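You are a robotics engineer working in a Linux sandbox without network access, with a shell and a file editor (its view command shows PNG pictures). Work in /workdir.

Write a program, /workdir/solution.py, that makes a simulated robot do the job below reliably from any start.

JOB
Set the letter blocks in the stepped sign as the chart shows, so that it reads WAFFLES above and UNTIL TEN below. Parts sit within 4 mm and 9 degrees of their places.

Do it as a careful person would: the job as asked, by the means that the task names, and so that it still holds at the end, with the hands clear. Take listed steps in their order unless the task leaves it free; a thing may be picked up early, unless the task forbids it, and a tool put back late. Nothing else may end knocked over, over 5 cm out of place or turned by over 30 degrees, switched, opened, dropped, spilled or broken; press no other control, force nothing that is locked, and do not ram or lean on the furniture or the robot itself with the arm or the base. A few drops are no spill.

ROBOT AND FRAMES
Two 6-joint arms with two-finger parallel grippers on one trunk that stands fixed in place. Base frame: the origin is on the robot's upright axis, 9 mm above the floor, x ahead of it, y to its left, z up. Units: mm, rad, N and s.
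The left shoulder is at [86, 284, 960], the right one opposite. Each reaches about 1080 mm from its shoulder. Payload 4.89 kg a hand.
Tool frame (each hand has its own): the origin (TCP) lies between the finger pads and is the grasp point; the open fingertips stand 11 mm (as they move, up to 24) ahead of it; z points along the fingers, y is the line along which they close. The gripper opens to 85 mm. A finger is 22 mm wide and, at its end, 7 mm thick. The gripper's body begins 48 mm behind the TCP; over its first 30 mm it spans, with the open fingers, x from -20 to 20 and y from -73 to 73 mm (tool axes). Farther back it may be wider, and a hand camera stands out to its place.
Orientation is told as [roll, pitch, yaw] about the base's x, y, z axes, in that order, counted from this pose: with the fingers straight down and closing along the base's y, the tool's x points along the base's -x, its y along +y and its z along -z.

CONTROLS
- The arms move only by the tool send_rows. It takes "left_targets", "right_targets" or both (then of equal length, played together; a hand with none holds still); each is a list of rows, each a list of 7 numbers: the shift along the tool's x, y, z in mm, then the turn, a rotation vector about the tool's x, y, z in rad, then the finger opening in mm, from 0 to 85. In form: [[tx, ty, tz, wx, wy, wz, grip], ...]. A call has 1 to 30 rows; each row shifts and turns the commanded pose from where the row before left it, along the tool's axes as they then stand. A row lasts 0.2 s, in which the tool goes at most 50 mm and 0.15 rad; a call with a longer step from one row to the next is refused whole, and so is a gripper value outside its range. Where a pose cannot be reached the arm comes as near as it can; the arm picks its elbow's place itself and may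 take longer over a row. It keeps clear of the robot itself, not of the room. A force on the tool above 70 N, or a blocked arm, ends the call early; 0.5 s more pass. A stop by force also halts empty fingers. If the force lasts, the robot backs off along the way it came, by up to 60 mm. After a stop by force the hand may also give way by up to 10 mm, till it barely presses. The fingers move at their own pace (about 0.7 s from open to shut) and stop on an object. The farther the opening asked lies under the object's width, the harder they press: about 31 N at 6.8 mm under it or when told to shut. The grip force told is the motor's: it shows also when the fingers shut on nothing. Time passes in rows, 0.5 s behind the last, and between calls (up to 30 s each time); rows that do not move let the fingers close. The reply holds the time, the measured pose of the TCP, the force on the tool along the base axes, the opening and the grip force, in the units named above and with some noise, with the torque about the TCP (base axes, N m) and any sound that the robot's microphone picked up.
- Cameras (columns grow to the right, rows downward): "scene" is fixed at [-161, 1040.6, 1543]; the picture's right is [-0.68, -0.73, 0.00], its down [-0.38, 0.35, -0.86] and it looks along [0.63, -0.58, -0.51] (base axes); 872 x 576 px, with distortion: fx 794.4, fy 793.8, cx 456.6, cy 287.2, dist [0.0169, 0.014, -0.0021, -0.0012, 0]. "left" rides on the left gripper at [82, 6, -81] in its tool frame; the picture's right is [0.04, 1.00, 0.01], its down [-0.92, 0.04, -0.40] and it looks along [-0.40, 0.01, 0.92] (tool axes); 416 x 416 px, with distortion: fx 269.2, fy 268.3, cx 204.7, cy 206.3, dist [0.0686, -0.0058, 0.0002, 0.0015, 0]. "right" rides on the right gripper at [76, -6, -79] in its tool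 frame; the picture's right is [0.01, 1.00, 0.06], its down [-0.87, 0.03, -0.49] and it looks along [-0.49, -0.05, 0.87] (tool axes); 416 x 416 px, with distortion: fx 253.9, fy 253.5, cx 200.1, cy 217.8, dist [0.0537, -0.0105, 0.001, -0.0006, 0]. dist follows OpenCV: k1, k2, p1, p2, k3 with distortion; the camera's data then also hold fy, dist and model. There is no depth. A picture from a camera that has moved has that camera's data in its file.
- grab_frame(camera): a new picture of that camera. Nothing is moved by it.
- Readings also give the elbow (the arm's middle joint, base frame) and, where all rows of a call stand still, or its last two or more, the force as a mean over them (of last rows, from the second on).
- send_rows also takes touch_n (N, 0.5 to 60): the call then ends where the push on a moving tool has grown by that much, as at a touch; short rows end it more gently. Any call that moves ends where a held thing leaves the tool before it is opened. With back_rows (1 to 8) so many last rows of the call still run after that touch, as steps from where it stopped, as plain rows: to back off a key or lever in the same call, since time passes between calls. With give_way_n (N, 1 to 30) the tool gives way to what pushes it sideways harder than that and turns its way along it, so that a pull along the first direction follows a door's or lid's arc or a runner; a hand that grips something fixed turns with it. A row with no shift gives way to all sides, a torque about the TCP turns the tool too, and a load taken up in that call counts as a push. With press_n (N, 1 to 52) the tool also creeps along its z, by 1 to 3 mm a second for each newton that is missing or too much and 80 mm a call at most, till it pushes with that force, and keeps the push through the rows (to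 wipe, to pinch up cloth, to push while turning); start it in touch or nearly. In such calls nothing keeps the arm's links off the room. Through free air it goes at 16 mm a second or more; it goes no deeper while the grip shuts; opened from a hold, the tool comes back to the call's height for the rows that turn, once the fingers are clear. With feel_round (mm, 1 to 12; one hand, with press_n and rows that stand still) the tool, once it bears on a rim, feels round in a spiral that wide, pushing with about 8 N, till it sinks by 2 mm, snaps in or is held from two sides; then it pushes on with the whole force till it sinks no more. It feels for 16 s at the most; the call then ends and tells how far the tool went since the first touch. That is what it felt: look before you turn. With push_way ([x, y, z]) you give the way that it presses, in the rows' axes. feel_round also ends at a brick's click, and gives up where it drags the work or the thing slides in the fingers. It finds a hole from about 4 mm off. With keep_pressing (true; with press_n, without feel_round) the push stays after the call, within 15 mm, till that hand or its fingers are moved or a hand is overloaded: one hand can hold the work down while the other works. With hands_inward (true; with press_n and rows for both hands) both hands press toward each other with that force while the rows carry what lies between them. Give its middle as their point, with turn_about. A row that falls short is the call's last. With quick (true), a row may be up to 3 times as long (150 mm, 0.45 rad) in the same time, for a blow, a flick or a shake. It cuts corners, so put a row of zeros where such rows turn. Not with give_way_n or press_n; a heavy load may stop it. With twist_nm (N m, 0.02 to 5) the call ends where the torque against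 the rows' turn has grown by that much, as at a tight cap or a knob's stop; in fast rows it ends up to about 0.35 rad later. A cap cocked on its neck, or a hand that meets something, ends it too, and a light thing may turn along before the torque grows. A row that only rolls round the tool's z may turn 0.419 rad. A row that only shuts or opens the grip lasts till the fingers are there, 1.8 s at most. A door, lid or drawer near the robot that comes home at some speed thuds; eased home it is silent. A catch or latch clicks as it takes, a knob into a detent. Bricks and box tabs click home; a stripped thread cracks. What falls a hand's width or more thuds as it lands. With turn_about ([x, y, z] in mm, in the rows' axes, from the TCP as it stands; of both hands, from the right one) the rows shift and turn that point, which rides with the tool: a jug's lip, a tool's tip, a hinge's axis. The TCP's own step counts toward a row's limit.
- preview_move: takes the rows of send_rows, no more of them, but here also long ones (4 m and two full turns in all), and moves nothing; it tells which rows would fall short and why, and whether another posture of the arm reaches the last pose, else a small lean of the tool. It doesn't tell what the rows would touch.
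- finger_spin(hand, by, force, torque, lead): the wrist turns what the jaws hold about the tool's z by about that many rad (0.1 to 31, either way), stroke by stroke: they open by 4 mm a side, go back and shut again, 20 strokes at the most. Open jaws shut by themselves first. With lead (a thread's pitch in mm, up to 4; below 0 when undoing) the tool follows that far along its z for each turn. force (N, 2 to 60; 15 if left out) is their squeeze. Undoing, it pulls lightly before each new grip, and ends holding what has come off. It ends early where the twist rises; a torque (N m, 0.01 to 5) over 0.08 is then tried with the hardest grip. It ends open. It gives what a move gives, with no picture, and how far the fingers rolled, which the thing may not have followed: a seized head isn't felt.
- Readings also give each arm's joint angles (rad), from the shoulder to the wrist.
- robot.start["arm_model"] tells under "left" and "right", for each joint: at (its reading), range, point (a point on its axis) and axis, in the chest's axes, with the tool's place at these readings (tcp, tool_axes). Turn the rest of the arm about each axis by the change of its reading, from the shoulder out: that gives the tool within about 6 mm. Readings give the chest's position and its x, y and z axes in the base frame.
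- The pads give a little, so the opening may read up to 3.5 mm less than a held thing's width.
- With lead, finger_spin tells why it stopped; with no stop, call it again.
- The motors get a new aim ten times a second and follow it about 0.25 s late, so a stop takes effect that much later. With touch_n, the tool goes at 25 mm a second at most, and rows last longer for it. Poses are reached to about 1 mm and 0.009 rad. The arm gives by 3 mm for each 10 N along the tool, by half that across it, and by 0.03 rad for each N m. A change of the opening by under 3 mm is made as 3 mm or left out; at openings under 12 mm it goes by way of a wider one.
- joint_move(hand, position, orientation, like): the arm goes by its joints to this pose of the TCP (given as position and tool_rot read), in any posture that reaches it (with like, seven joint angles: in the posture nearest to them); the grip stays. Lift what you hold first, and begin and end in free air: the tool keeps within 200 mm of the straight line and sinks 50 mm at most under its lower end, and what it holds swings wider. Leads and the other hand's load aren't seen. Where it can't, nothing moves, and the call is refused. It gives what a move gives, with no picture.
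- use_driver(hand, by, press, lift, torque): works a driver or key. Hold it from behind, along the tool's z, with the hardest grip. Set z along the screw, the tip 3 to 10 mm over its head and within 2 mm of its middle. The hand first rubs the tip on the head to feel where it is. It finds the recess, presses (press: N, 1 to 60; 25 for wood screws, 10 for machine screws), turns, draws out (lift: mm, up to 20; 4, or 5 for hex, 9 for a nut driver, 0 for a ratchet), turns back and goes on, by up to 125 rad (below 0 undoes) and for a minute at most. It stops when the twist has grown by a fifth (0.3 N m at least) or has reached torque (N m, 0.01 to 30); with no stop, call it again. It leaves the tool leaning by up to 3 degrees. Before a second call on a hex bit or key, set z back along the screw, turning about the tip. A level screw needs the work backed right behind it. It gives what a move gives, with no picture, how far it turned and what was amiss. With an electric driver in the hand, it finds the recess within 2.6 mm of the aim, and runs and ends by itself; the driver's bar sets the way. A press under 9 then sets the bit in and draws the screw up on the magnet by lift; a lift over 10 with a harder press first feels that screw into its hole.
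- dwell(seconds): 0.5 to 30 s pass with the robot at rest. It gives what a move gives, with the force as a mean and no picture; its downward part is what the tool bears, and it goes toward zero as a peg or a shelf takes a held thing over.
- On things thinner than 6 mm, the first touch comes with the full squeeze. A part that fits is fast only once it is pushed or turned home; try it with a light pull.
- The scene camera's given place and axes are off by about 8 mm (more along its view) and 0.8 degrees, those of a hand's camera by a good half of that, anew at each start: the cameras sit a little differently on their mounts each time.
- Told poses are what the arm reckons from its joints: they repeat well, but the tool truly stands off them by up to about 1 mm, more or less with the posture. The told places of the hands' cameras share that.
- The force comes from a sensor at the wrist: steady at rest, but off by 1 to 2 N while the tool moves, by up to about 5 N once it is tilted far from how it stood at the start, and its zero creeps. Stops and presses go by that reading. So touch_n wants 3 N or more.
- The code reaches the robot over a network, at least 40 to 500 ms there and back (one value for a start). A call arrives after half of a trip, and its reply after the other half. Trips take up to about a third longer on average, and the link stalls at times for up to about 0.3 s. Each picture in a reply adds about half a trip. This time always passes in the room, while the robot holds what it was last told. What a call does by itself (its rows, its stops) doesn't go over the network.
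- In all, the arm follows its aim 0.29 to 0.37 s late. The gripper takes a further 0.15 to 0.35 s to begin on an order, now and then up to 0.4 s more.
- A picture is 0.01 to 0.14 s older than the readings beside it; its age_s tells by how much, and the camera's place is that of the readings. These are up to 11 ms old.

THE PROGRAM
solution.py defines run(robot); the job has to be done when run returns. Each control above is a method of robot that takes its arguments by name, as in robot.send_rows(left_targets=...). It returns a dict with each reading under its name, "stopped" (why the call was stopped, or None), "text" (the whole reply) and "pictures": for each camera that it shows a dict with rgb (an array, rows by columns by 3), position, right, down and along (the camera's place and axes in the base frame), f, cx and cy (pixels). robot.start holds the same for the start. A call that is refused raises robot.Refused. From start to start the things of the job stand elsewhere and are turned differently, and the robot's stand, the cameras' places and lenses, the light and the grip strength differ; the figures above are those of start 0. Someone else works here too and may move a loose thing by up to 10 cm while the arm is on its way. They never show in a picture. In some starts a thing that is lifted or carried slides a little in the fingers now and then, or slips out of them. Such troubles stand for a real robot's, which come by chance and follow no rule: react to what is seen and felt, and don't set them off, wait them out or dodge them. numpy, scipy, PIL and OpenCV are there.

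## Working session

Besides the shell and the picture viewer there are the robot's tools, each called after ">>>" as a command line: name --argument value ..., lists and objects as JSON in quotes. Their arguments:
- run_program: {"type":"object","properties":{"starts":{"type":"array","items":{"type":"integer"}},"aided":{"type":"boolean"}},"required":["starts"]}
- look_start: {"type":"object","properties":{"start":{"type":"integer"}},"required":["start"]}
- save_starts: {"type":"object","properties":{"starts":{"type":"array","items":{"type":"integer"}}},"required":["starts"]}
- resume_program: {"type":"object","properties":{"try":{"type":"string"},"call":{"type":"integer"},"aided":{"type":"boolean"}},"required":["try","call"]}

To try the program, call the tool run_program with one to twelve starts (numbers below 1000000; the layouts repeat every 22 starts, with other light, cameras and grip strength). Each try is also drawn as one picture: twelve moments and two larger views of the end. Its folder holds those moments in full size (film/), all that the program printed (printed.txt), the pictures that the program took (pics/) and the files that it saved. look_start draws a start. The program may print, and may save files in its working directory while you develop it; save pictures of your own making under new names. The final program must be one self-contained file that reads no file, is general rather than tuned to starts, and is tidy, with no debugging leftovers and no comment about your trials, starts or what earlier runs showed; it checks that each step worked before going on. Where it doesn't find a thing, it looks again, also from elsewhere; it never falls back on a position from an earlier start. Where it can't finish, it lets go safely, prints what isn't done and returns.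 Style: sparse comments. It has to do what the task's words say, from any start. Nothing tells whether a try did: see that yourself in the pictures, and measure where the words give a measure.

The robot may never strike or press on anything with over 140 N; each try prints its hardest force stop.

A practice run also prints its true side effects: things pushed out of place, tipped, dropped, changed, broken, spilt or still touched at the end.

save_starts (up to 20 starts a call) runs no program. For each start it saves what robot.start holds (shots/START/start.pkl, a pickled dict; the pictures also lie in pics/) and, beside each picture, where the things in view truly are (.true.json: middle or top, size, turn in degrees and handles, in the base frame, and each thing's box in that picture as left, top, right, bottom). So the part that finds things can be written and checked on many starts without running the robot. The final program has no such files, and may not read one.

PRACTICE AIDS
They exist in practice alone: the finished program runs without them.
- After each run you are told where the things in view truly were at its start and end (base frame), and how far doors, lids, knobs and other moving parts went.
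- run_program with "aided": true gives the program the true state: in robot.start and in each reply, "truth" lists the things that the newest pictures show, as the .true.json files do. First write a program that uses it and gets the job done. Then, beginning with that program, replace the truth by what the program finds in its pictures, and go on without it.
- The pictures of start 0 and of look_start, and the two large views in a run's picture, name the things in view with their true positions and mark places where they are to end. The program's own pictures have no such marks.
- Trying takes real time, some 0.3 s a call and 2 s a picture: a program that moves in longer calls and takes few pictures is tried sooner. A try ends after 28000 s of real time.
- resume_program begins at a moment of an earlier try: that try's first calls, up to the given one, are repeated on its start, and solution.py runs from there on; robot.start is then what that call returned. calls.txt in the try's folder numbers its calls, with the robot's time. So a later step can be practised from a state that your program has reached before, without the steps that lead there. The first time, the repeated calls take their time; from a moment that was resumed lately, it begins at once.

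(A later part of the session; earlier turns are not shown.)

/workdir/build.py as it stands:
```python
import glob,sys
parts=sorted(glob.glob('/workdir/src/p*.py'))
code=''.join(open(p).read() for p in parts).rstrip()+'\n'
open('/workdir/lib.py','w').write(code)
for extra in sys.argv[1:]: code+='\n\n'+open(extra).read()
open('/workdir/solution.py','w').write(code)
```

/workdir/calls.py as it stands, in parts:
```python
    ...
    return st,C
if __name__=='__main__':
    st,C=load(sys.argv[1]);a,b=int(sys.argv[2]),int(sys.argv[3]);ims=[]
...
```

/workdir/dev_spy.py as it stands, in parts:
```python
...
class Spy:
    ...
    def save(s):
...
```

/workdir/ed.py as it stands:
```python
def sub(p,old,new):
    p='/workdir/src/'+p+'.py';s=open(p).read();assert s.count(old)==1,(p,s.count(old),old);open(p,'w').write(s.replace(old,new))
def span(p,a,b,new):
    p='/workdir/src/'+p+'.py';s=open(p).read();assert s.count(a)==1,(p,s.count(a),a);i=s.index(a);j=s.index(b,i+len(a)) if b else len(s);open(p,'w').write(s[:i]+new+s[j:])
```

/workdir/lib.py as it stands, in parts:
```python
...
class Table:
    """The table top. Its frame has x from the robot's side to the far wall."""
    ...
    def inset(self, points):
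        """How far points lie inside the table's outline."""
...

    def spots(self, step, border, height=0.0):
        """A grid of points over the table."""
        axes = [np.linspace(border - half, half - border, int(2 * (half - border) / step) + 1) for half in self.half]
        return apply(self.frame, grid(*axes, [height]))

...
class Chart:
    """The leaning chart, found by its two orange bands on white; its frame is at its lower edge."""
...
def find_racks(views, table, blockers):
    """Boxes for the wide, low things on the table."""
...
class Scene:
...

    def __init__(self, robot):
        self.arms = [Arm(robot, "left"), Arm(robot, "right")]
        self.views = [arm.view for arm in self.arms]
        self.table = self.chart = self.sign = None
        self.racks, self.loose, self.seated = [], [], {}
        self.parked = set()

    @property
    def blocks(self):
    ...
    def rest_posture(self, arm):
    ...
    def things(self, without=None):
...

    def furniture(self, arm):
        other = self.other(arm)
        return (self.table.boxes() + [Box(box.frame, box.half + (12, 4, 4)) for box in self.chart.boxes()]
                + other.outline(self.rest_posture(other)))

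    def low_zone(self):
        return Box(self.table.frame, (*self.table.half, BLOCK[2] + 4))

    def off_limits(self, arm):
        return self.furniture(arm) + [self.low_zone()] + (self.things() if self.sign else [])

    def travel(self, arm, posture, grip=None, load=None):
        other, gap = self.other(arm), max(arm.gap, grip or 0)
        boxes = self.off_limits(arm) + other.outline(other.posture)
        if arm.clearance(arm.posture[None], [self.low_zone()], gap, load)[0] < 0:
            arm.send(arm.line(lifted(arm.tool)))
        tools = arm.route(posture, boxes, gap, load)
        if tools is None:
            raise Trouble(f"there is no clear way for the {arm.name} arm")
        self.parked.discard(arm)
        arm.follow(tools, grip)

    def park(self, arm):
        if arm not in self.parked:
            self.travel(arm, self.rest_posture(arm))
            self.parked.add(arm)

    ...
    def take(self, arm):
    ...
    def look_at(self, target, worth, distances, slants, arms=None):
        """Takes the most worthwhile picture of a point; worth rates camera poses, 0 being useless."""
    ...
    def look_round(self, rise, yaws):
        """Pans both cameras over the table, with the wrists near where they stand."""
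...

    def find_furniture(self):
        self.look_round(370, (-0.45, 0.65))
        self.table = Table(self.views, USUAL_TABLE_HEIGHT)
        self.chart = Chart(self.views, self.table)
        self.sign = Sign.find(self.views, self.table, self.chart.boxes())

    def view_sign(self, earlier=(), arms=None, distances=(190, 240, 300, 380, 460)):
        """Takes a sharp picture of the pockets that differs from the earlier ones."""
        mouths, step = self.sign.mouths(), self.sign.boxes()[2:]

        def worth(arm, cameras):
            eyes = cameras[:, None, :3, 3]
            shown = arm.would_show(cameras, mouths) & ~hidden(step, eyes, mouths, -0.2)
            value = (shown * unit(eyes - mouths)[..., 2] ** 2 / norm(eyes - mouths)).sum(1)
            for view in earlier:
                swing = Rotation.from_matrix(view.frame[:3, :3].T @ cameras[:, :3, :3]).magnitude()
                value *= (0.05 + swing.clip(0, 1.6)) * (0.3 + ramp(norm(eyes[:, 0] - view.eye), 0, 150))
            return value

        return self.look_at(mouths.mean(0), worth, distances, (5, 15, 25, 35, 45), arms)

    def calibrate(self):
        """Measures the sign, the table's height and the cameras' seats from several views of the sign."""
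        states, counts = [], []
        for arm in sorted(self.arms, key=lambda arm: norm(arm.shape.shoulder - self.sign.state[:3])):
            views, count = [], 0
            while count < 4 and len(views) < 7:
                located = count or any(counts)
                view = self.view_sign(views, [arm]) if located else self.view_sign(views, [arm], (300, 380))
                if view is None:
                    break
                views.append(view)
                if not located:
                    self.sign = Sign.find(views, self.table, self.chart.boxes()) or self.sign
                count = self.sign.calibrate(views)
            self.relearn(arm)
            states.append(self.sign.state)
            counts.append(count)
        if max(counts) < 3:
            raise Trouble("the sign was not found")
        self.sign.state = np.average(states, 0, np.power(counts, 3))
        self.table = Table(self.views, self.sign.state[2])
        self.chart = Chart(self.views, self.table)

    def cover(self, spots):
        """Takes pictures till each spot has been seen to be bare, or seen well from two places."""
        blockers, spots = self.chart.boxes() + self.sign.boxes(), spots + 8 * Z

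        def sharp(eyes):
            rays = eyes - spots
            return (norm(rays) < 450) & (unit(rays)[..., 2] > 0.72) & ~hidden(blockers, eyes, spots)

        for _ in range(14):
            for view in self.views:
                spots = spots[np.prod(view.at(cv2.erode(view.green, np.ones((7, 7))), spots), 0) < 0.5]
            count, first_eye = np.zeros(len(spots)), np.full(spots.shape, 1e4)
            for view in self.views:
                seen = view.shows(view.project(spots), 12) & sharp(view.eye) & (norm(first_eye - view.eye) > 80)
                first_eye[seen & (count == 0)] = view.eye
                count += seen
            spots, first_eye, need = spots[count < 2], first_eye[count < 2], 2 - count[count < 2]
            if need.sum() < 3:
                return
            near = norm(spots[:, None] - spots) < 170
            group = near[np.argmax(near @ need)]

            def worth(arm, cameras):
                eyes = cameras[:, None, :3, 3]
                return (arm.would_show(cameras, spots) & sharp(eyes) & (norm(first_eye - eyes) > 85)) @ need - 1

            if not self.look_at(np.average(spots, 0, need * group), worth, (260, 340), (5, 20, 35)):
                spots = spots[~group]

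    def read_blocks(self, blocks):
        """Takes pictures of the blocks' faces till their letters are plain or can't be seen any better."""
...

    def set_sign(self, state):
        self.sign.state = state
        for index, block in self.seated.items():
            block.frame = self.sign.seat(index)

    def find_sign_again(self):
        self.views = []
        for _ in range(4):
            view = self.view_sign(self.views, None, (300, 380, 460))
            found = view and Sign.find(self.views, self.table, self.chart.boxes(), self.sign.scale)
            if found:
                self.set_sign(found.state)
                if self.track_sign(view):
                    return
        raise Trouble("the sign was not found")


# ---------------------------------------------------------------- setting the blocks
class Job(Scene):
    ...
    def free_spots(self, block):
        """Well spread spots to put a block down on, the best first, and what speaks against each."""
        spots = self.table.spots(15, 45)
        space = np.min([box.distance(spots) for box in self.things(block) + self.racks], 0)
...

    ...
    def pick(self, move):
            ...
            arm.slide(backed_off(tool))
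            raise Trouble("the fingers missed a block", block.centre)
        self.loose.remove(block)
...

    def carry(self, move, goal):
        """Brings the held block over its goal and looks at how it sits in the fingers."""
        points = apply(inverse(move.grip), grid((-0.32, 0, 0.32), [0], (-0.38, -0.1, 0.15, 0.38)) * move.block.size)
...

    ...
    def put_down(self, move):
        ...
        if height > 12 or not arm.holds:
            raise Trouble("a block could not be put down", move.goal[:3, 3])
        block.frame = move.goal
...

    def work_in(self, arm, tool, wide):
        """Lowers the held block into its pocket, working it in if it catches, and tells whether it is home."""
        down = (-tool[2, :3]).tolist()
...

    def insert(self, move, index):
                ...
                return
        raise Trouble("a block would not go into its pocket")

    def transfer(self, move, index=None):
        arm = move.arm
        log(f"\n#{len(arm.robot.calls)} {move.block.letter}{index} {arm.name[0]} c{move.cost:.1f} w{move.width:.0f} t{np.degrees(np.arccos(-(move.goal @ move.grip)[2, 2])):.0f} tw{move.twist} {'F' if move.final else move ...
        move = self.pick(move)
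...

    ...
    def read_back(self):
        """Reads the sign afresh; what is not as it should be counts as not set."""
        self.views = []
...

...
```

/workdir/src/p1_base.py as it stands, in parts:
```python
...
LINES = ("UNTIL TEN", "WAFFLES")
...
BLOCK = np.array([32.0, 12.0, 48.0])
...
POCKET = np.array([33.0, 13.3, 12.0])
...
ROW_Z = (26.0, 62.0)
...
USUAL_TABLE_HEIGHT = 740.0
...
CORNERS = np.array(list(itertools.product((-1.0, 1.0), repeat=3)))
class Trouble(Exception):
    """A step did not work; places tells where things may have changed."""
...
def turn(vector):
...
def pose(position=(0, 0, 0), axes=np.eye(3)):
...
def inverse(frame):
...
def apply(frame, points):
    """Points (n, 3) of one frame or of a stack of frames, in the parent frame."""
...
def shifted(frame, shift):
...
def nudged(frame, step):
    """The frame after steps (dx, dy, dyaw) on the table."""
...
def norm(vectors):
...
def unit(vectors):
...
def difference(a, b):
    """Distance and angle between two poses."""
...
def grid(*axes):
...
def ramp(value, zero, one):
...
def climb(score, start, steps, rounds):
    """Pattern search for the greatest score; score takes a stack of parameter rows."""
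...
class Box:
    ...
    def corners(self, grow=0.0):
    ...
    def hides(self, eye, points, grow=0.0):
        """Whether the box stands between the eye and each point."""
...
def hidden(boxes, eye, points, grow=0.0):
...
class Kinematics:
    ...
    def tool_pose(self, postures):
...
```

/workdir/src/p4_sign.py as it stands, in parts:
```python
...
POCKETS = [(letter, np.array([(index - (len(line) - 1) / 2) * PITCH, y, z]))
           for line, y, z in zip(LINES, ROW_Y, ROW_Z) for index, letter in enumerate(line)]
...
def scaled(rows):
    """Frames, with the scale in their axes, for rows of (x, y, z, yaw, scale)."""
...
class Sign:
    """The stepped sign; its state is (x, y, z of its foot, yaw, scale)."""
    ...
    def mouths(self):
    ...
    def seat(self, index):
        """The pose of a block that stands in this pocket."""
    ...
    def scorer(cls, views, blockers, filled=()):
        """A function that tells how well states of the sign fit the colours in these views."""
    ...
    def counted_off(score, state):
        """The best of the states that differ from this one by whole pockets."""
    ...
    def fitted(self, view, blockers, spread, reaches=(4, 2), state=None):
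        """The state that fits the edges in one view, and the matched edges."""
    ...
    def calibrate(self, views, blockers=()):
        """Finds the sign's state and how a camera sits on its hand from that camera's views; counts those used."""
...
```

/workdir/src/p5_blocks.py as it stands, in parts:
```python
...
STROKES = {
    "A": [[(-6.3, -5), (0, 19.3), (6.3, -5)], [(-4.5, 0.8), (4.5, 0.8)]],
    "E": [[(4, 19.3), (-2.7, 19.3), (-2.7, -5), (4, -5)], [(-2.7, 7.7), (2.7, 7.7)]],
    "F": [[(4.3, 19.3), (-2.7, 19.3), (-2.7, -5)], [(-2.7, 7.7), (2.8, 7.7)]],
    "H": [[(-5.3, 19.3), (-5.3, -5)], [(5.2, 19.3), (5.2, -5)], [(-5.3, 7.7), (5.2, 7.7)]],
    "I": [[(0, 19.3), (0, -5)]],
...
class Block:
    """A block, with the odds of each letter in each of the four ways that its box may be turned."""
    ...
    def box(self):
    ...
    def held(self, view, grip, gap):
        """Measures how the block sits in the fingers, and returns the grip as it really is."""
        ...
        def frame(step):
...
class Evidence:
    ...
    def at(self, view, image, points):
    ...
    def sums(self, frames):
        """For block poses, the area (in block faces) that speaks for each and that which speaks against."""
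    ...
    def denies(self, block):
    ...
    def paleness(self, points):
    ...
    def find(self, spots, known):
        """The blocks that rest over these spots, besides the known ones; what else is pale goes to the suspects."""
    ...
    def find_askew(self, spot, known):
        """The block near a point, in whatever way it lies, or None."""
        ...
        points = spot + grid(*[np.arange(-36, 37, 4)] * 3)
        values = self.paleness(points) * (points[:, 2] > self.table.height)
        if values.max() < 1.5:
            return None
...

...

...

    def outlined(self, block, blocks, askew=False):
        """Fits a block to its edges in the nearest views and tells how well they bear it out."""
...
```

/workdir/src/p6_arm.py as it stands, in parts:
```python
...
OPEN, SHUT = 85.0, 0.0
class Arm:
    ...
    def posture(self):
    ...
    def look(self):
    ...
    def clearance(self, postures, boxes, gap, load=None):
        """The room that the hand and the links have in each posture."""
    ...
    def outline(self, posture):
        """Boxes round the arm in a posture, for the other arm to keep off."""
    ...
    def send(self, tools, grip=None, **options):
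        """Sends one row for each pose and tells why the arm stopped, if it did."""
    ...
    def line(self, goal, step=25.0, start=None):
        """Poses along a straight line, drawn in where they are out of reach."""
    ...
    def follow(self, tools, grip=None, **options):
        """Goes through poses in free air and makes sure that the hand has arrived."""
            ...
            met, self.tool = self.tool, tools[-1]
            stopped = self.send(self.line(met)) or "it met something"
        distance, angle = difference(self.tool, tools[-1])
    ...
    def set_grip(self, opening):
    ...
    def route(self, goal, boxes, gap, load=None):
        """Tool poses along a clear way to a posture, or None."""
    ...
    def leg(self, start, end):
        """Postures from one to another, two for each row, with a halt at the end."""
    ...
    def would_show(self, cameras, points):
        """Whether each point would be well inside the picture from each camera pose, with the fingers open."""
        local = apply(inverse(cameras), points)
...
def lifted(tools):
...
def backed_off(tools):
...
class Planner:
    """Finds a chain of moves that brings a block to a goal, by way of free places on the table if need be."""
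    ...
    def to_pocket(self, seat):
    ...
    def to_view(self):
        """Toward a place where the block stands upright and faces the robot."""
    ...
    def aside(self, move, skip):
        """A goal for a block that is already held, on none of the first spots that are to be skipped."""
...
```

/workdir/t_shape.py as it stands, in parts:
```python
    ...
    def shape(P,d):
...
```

```bash
cd /workdir && python3 - <<'E'
from ed import *
sub('p7_job','''        self.parked = set()
''','''        self.parked = set()
        self.sign_lost = True
''')
span('p7_job','    def furniture(','    def park(','''    def furniture(self, arm):
        other, side = self.other(arm), np.sign(arm.shape.shoulder[1])
        trunk = [Box(pose((0, -200 * side, 1000)), (190, 330, 700)), Box(pose((0, 0, 600)), (190, 300, 490))]
        chart = [Box(box.frame, box.half + (12, 4, 4)) for box in self.chart.boxes()]
        return self.table.boxes() + chart + trunk + other.outline(self.rest_posture(other))

    def low_zone(self):
        """The space over the table in which something may stand unseen."""
        return Box(self.table.frame, (*self.table.half, BLOCK[2] + (ROW_Z[1] if self.sign_lost else 4)))

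    def off_limits(self, arm):
        return self.furniture(arm) + [self.low_zone()] + self.things()

    def travel(self, arm, posture, grip=None, load=None):
        other, gap = self.other(arm), max(arm.gap, grip or 0)
        boxes = self.off_limits(arm) + other.outline(other.posture)
        if arm.clearance(arm.posture[None], [self.low_zone()] + self.things(), gap, load)[0] < 0:
            arm.rise()
        tools = arm.route(posture, boxes, gap, load)
        if tools is None:
            raise Trouble(f"there is no clear way for the {arm.name} arm")
        self.parked.discard(arm)
        arm.follow(tools, grip)

''')
span('p7_job','    def find_furniture(','    def view_sign(','''    def find_furniture(self):
        """Finds table, chart and sign, looking from new places till that works."""
        for rise, yaws in ((370, (-0.45, 0.65)), (430, (1.0, 0.1, -0.8)), (340, (-0.2, 0.4))):
            try:
                for arm in self.arms if self.sign else ():
                    self.park(arm)
                self.parked.clear()
                self.look_round(rise, yaws)
                self.table = Table(self.views, USUAL_TABLE_HEIGHT)
                self.chart = Chart(self.views, self.table)
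                self.sign = Sign.find(self.views, self.table, self.chart.boxes())
                if self.sign and self.calibrate():
                    return
            except Trouble as trouble:
                print("While looking:", trouble)
        raise Trouble("the sign was not found")

''')
span('p7_job','        if max(counts) < 3:','    def cover(','''        log("cal", counts, np.round(states, 3))  # DEV
        if max(counts) < 3:
            return False
        state = np.average(states, 0, np.power(counts, 3))
        self.sign.state = Sign.counted_off(Sign.scorer(self.views, self.chart.boxes()), state)
        self.sign_lost = False
        self.table = Table(self.views, self.sign.state[2])
        self.chart = Chart(self.views, self.table)
        return True

''')
sub('p7_job','''        blockers, spots = self.chart.boxes() + self.sign.boxes(), spots + 8 * Z
''','''        blockers = self.chart.boxes() + self.sign.boxes()
        spots = spots[np.min([box.distance(spots) for box in blockers], 0) > 12] + 8 * Z
''')
span('p7_job','    def spots(self','    def set_sign(','''    def spots(self, step, places=()):
        """Spots of the table within reach, near some places if any are given."""
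        spots = self.table.spots(step, 12)
        keep = np.min([norm((spots - arm.shape.shoulder)[:, :2]) for arm in self.arms], 0) < 1130
        if places:
            keep &= np.min([norm((spots - place)[:, :2]) for place in places], 0) < self.NEAR
        return spots[keep & (self.chart.boxes()[1].distance(spots) > 3)]

    def open_pockets(self):
        """The pockets still to fill, those first that are hardest to reach."""
        reach = np.min([norm(self.sign.mouths() - arm.shape.shoulder) for arm in self.arms], 0)
        return [index for index in np.argsort(-reach) if POCKETS[index][0] != " " and index not in self.seated]

    def lacking(self):
        """The letters that are still needed and have not been found."""
        return Counter(POCKETS[index][0] for index in self.open_pockets()) - Counter(block.letter for block in self.loose)

    def survey(self, places=()):
        """Finds and reads the blocks, near some places if any are given."""
        known = list(self.loose)
        self.cover(self.spots(20, places))
        if not places:
            self.racks = find_racks(self.views, self.table, self.chart.boxes() + self.sign.boxes())
        for _ in range(2):
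            evidence, count = self.evidence(self.views), len(self.views)
            self.loose = [block for block in self.loose if not evidence.denies(block)]
            self.loose += evidence.find(self.spots(5, places), self.blocks)
            self.read_blocks(self.loose)
            if count == len(self.views):
                break
        for block in [block for block in self.loose if block not in known and abs(block.frame[2, 2]) < 0.9]:
            self.inspect(block.centre, block)
        log("suspects", np.round(evidence.suspects).tolist(), dict(self.lacking()))  # DEV
        for spot in evidence.suspects[:6]:
            if self.lacking() and all(block.box.distance(spot) > 12 for block in self.loose):
                self.inspect(spot)
        self.read_blocks([block for block in self.loose if not block.views_read])
        for index, block in itertools.product(self.open_pockets(), self.loose):
            distance, angle = difference(block.frame, self.sign.seat(index))
            if block.letter == POCKETS[index][0] and distance < 3 and angle < 0.12:
                self.loose.remove(block)
                self.seated[index] = block

    def inspect(self, spot, lying=None):
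        """Looks at a spot from all round, for a block that may be askew; it replaces one thought to lie flat."""
        views, points = [], spot + (CORNERS + Z) * (20, 20, 10)

        def worth(arm, cameras):
            eyes = cameras[:, :3, 3]
            novelty = np.min([np.ones(len(eyes))] + [norm(unit(eyes - spot) - unit(view.eye - spot)) for view in views], 0)
            free = np.mean(~hidden(self.things(lying), eyes[:, None], points), 1)
            return arm.would_show(cameras, points).all(1) * free ** 2 * novelty / norm(eyes - spot)

        for _ in range(4):
            views += filter(None, [self.look_at(spot, worth, (170, 230, 300), (10, 25, 40, 55))])
        block = self.evidence(views).find_askew(spot, [block for block in self.blocks if block is not lying])
        if block and not (lying and lying.box.distance(block.box.corners()).max() < 2.5):
            self.loose = [other for other in self.loose if other is not lying] + [block]
            self.read_blocks([block])

    def survey_afresh(self, places=()):
        self.views = []
        if not places or self.sign.boxes()[0].distance(np.array(places)).min() < self.NEAR:
            for _ in range(3):
                view = self.view_sign(self.views)
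                if view and len(self.views) == 1:
                    self.track_sign(view)
        self.survey(places)

    def track_sign(self, view, blockers=()):
        """Takes over the sign's pose from a view, which has to bear it out."""
        blockers = [*blockers, *(block.box for block in self.blocks)]
        state, edges = self.sign.fitted(view, blockers, (2, 2, 1.5, 0.01), (5, 3, 2))
        log(f"sign {edges.support(scaled(state)):.2f}")  # DEV
        self.sign_lost = edges.sought < 15 or edges.support(scaled(state)) < 0.5
        if self.sign_lost:
            raise Trouble("the sign is no longer where it was")
        self.set_sign(state)

''')
span('p7_job','    def find_sign_again(',None,'''    def find_sign_again(self):
        self.views = []
        for _ in range(3):
            self.view_sign(self.views, None, (380, 460))
        found = self.views and Sign.find(self.views, self.table, self.chart.boxes(), self.sign.scale, self.seated)
        if not found:
            raise Trouble("the sign was not found")
        self.set_sign(found.state)
        self.track_sign(self.view_sign() or self.views[0])


''')
sub('p7_job','''    def __init__(self, robot):
        self.arms''','''    NEAR = 150.0

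    def __init__(self, robot):
        self.arms''')
sub('p5_blocks','''        values = self.paleness(points) * (points[:, 2] > self.table.height)
''','''        values = self.paleness(points) * (points[:, 2] > self.table.height)
''')
E
cat > src/p8_set.py <<'E'
# ---------------------------------------------------------------- setting the blocks

class Job(Scene):
    def __init__(self, robot):
        super().__init__(robot)
        self.move = None
        self.doubts = []
        self.tries = Counter()
        self.given_up = set()

    def free_spots(self, block):
        """Well spread spots to put a block down on, the best first, and what speaks against each."""
        spots = self.table.spots(15, 45)
        space = np.min([box.distance(spots) for box in self.things(block) + self.racks], 0)
        reach = np.array([norm((spots - arm.shape.shoulder)[:, :2]) for arm in self.arms])
        costs = ramp(space, 75, 30) + ramp(self.table.inset(spots), 110, 45)
        chosen = []
        for index in np.argsort(costs + reach.sum(0) / 400):
            if space[index] > 34 and (norm(spots[chosen] - spots[index]) > 70).all():
                chosen.append(index)
        return spots[chosen[:24]], costs[chosen[:24]]

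    def planner(self, block):
        boxes = {arm: self.furniture(arm) + self.things(block) + self.racks for arm in self.arms}
        return Planner(block, boxes, *self.free_spots(block))

    def sight(self, block, view):
        """Makes sure that a loose block is where it is thought to be, and measures it closely."""
        evidence, before = self.evidence([view]), block.frame
        step, _ = climb(lambda steps: np.subtract(*evidence.sums(nudged(before, steps))), np.zeros(3), (1.5, 1.5, 0.08), 2)
        block.frame = nudged(before, step)
        support = evidence.outlined(block, self.blocks)
        distance, angle = difference(before, block.frame)
        log(f"see {distance:.1f} {angle:.2f} {support:.2f}")  # DEV
        if support < 0.55 or evidence.denies(block) or distance > 8 or angle > 0.4:
            self.loose.remove(block)
            raise Trouble("a block is not where it was", block.centre)

    def pick(self, move):
        arm, block = move.arm, move.block
        self.reach(arm, backed_off(nudged(block.frame, move.twist * Z) @ move.grip), move.opening)
        self.sight(block, arm.look())
        self.loose.remove(block)
        tool = nudged(block.frame, move.twist * Z) @ move.grip
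        near = shifted(tool, -28 * tool[:3, 2])
        met = arm.send(arm.line(near, 5) + arm.line(tool, 5, near), touch_n=6)
        if not met:
            arm.set_grip(SHUT)
        if met or abs(arm.gap - move.width) > 4:
            self.let_go(arm, max(arm.gap, move.opening) + 3 * (not met))
            raise Trouble("the fingers " + ("met something" if met else "missed a block"), block.centre)
        self.move = move._replace(grip=move.grip @ pose((inverse(tool) @ arm.tool)[:3, 3] * [1, 0, 1]))
        arm.follow(arm.line(lifted(arm.tool)))

    def carry(self, goal):
        """Brings the held block over its goal and looks at how it sits in the fingers."""
        arm, block, grip = self.move.arm, self.move.block, self.move.grip
        points = apply(inverse(grip), grid((-0.32, 0, 0.32), [0], (-0.38, -0.1, 0.15, 0.38)) * block.size)
        self.reach(arm, lifted(goal @ grip), load=np.column_stack([points, np.full(len(points), 8.0)]))
        if not arm.holds:
            raise Trouble("a block slipped out", arm.tool[:3, 3])
        view = arm.look()
        self.move = self.move._replace(grip=block.held(view, grip, arm.gap))
        return view

    @staticmethod
    def let_go(arm, opening):
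        arm.set_grip(opening)
        clear = shifted(arm.tool, -25 * arm.tool[:3, 2])
        arm.send(arm.line(clear, 13) + arm.line(backed_off(arm.tool), 20, clear))

    def put_down(self, goal):
        view = self.carry(goal)
        arm, block, tool = self.move.arm, self.move.block, goal @ self.move.grip
        points = grid(*goal[:2, 3:] + np.arange(-26, 27, 4), [self.table.height])
        green, seen = view.at(view.green, points)
        covered = np.sum(seen & (green < 0.5) & ~hidden(self.things() + self.racks + [block.box], view.eye, points, 6))
        log(f"cov {covered}")  # DEV
        if covered > 30:
            self.racks.append(Box(goal, block.size / 2))
            raise Trouble("something lies where a block was to go", goal[:3, 3])
        near = shifted(tool, 10 * Z)
        arm.send(arm.line(near, 5) + arm.line(shifted(tool, -8 * Z), 1.5, near), touch_n=4)
        log(f"down {(arm.tool - tool)[2, 3]:.1f}")  # DEV
        if (arm.tool - tool)[2, 3] > 22 or not arm.holds:
            raise Trouble("a block could not be put down", goal[:3, 3])
        block.frame = goal
        self.loose.append(block)
        self.let_go(arm, self.move.width + Planner.PLAY)
        self.sight(block, arm.look())

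    def set_aside(self):
        """Puts a block that is still in the fingers on a free spot."""
        if not (self.move and self.move.arm.holds):
            return False
        self.move.arm.rise()
        self.tries["aside"] += 1
        self.put_down(self.planner(self.move.block).aside(self.move, self.tries["aside"] - 1))
        self.tries["aside"] = 0
        return True

    def work_in(self, arm, tool, wide):
        """Lowers the held block into its pocket, working it in if it catches, and tells whether it is home."""
        down = (-tool[2, :3]).tolist()

        def height():
            return (arm.tool - tool)[2, 3]

        arm.send(arm.line(shifted(tool, -2 * Z), 1.5, shifted(tool, height() * Z)), touch_n=10)
        log(f"in {height():.1f}", (arm.force @ self.sign.frame[:3, :3]).round())  # DEV
        if 2.5 < height() < POCKET[2] + 3 and arm.holds:
            if wide:
                arm.send([arm.tool] * 3, press_n=9, feel_round=2.5, push_way=down)
            else:
                circle = [shifted(arm.tool, turn(index * np.pi / 3 * Z) @ X * (0.8 + 0.05 * index)) for index in range(14)]
                arm.send([arm.tool] * 2 + circle + [arm.tool] * 6, press_n=6, push_way=down)
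            if 1.5 < height() < POCKET[2] - 4 and arm.holds:
                arm.send([arm.tool] * 8, press_n=9, push_way=down)
            log(f"WORKED {height():.1f}")  # DEV
        return height() < 2.5

    def insert(self, index):
        arm, block = self.move.arm, self.move.block
        for attempt in range(2):
            self.track_sign(self.carry(self.sign.seat(index)), [block.box])
            above = shifted(self.sign.seat(index) @ self.move.grip, (POCKET[2] + 6) * Z)
            arm.follow(arm.line(above, 5, shifted(above, (arm.tool - above)[2, 3] * Z)), touch_n=6)
            self.track_sign(arm.look(), [Box(arm.tool @ inverse(self.move.grip), block.size / 2)])
            if self.work_in(arm, self.sign.seat(index) @ self.move.grip, attempt and self.tries[index] > 4):
                break
            arm.rise()
        else:
            raise Trouble("a block would not go into its pocket", arm.tool[:3, 3])
        self.let_go(arm, self.move.width + Planner.PLAY)
        block.frame = self.sign.seat(index)
        if self.evidence([arm.look()]).outlined(block, self.blocks) < 0.4:
            raise Trouble("a block did not stay in its pocket", block.centre)
        block.frame = self.sign.seat(index)
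        self.seated[index] = block

    def transfer(self, move, index=None):
        log(f"\n#{len(SPY.calls)} {move.block.letter}{index} {move.arm.name[0]} c{move.cost:.1f} w{move.width:.0f} t{np.degrees(np.arccos(-0.9999 * (move.goal @ move.grip)[2, 2])):.0f} tw{move.twist} {'F' if move.final else move.goal[:2, 3].round()}")  # DEV
        self.pick(move)
        if move.final and index is not None:
            self.insert(index)
        else:
            self.put_down(move.goal)

    def next_pockets(self):
        """The open pockets of the low row, else of the high one, whose blocks bar the hand from the low row."""
        pockets = [index for index in self.open_pockets() if index not in self.given_up]
        return [index for index in pockets if index < len(LINES[0])] or pockets

    def fill(self):
        """Moves a block into a pocket, or to a place from which it can go there."""
        for index in sorted(self.next_pockets(), key=lambda index: self.tries[index] // 5):
            blocks = [block for block in self.loose if block.letter == POCKETS[index][0] and self.tries[index] < 15]
            moves = list(filter(None, (self.planner(block).to_pocket(self.sign.seat(index)) for block in blocks)))
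            if moves:
                self.tries[index] += 1
                self.transfer(min(moves, key=lambda move: move.cost), index)
                return True
        return False

    def stand_free(self, blocks):
        """Moves the first of some blocks that can be taken to a free spot, and reads it there."""
        for block in blocks:
            move = self.tries[block] < 3 and self.planner(block).to_view()
            if move:
                self.tries[block] += 1
                self.transfer(move)
                self.views = []
                self.read_blocks([block])
                return True
        return False

    def clear_sign(self):
        return self.stand_free(block for block in self.loose if self.sign.boxes()[0].hides(block.centre, block.centre - 200 * Z))

    def turn_unread(self):
        unracked = [block for block in self.loose if abs(block.frame[2, 2]) < 0.9 or not hidden(self.racks, block.centre, block.centre - 200 * Z)]
        return self.stand_free(block for block in unracked if not block.letter and self.lacking())

    def make_room(self):
        """Moves a block that is needed later away from one that can't be taken."""
        wanted = [block for block in self.loose if block.letter in {POCKETS[index][0] for index in self.next_pockets()}]
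        needed = [block for block in self.loose if block.letter in {POCKETS[index][0] for index in self.open_pockets()}]
        return self.stand_free(block for block in needed if any(0 < norm(block.centre - other.centre) < 90 for other in wanted))

    def search(self):
        """Looks over the whole table again; if that has not helped, gives up the pockets in hand."""
        if not self.next_pockets():
            return False
        self.tries["search", len(self.seated)] += 1
        if self.tries["search", len(self.seated)] > 2:
            self.given_up.update(self.next_pockets())
        else:
            self.loose = []
            self.survey_afresh()
        return True

    def read_back(self):
        """Reads the sign afresh; what is not as it should be counts as not set."""
        self.views = []
        self.track_sign(self.view_sign() or self.take(self.arms[0]))
        self.seated = {index: Block(block.frame, block.size) for index, block in self.seated.items()}
        self.read_blocks(list(self.seated.values()))
        evidence = self.evidence(self.views)
        log("\nback", "".join(b.letter or "?" for _, b in sorted(self.seated.items())), len(self.views))  # DEV
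        for index, block in list(self.seated.items()):
            support = evidence.outlined(block, self.blocks)
            distance, angle = difference(block.frame, self.sign.seat(index))
            log(f"{support:.2f}/{distance:.1f}/{angle:.2f}")  # DEV
            if (block.letter != POCKETS[index][0] if block.letter else support < 0.5) or distance > 4 or angle > 0.16:
                self.doubts.append(self.seated.pop(index).centre)
        return bool(self.doubts)

    def look_again(self):
        """Looks for the sign if it has moved, and over the places where something went amiss."""
        if self.sign_lost:
            self.find_sign_again()
        elif self.doubts:
            self.survey_afresh(self.doubts)
            self.doubts = []
        else:
            return False
        return True

    def work(self):
        """Again and again takes the first step that has something to do."""
        self.find_furniture()
        self.survey()
        log(len(self.views), "views", "".join(sorted(b.letter or "?" for b in self.loose)))  # DEV
        surveyed(self)  # DEV
        steps = (self.set_aside, self.look_again, self.clear_sign, self.fill, self.turn_unread, self.make_room,
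                 self.search, self.read_back)
        for _ in range(150):
            try:
                if not any(step() for step in steps):
                    return
            except Trouble as trouble:
                print("Setback:", trouble)
                self.doubts += trouble.places

    def withdraw(self):
        """Lets go safely and takes both hands away from the work."""
        for step in (self.set_aside, *(lambda arm=arm: self.park(arm) for arm in self.arms * 2)):
            try:
                step()
            except Trouble as trouble:
                print("While withdrawing:", trouble)
E
cat > dev_run.py <<'E'
LOG=[]
def log(*a): LOG.append(' '.join(map(str,a))+' ')
_print=print
def print(*a): log('\n!!',f'#{len(SPY.calls)}',*a); _print(f'#{len(SPY.calls)}',*[str(x).replace('; the commanded pose is now the measured one','')[-70:] for x in a])
class Done(BaseException): pass
def surveyed(j):
    def b(o,drop=()): return {k:v for k,v in o.__dict__.items() if k not in drop}
    if type(SPY.r).__name__!='Replay':
        pickle.dump(dict(table=b(j.table),chart=b(j.chart,['views']),sign=j.sign.state,racks=[(r.frame,r.half) for r in j.racks],blocks=[(x.frame,x.size,x.odds) for x in j.loose]),open('scene.pkl','wb'))
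    HOOK(j)
def HOOK(j): pass
def run(robot):
    global SPY,job
    SPY=Spy(robot)
    try:
        job=Job(SPY); job.work(); job.withdraw()
        print('open',job.open_pockets(),'cpu',round(time.process_time()))
    except Done: pass
    except Exception: traceback.print_exc(file=sys.stdout)
    SPY.save(); open('log.txt','w').write(''.join(LOG)+'\n')
E
cat > dev_elbow.py <<'E'
def HOOK(j):
    print(''.join(sorted(b.letter or '?' for b in j.loose)),round(time.process_time()))
    if abs(j.sign.state[0]-911)<3:
        a=j.arms[0]
        for x in j.arms: j.park(x)
        for e in (0.6,0.3,0.2,0.15,0.12,0.1,0.08,0.06,0.04):
            q=np.array([0.35,1.25-e/2,e,0,0,0]);T=a.shape.tool_pose(a.leg(a.posture,q));t=SPY.last['time'];s=a.send(list(T[1::2]))
            _print(e,s,(a.tool-T[-1])[:3,3],difference(a.tool,T[-1])[1].round(3),SPY.last['left_joint angles'][3],round(SPY.last['time']-t,1),len(T)//2)
    raise Done
E
python3 build.py dev_spy.py dev_run.py dev_elbow.py
cat > t_plan.py <<'E'
from scene import *
import sys,time
def sim(n):
    j=job(n);j.sign_lost=False;out=[];t=time.time()
    def transfer(move,index=None):
        b=move.block;tl=lambda f:np.degrees(np.arccos(-.9999*(f@move.grip)[2,2]))
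        if not(move.final and move.cost<2.5): out.append(f"{b.letter}{index}{move.arm.name[0]}:{tl(b.frame):.0f}>{tl(move.goal):.0f}"+(f'w{move.width:.0f}' if move.width>14 else '')+(f'tw{move.twist}' if move.twist else '')+('F' if move.final else ''))
        b.frame=move.goal
        if move.final and index is not None: j.loose.remove(b);j.seated[index]=b
    j.transfer=transfer
    for b in j.loose:
        if not b.letter and j.lacking(): b.odds[0,list(STROKES).index(list(j.lacking())[0])]=999
    while j.fill() or j.make_room(): pass
    print(n,'OPEN' if j.open_pockets() else 'ok',[int(i) for i in j.next_pockets()],' '.join(out),f'{time.time()-t:.0f}s',flush=True)
    return j
if __name__=='__main__':
    for n in sys.argv[1:]: sim(int(n))
E
python3 t_plan.py 14
```

```text
14 ok [] T2l:38>53w32 U0r:23>23 L13l:45>45F S15l:1>1 F12l:38>38F A10r:1>1 30s
```

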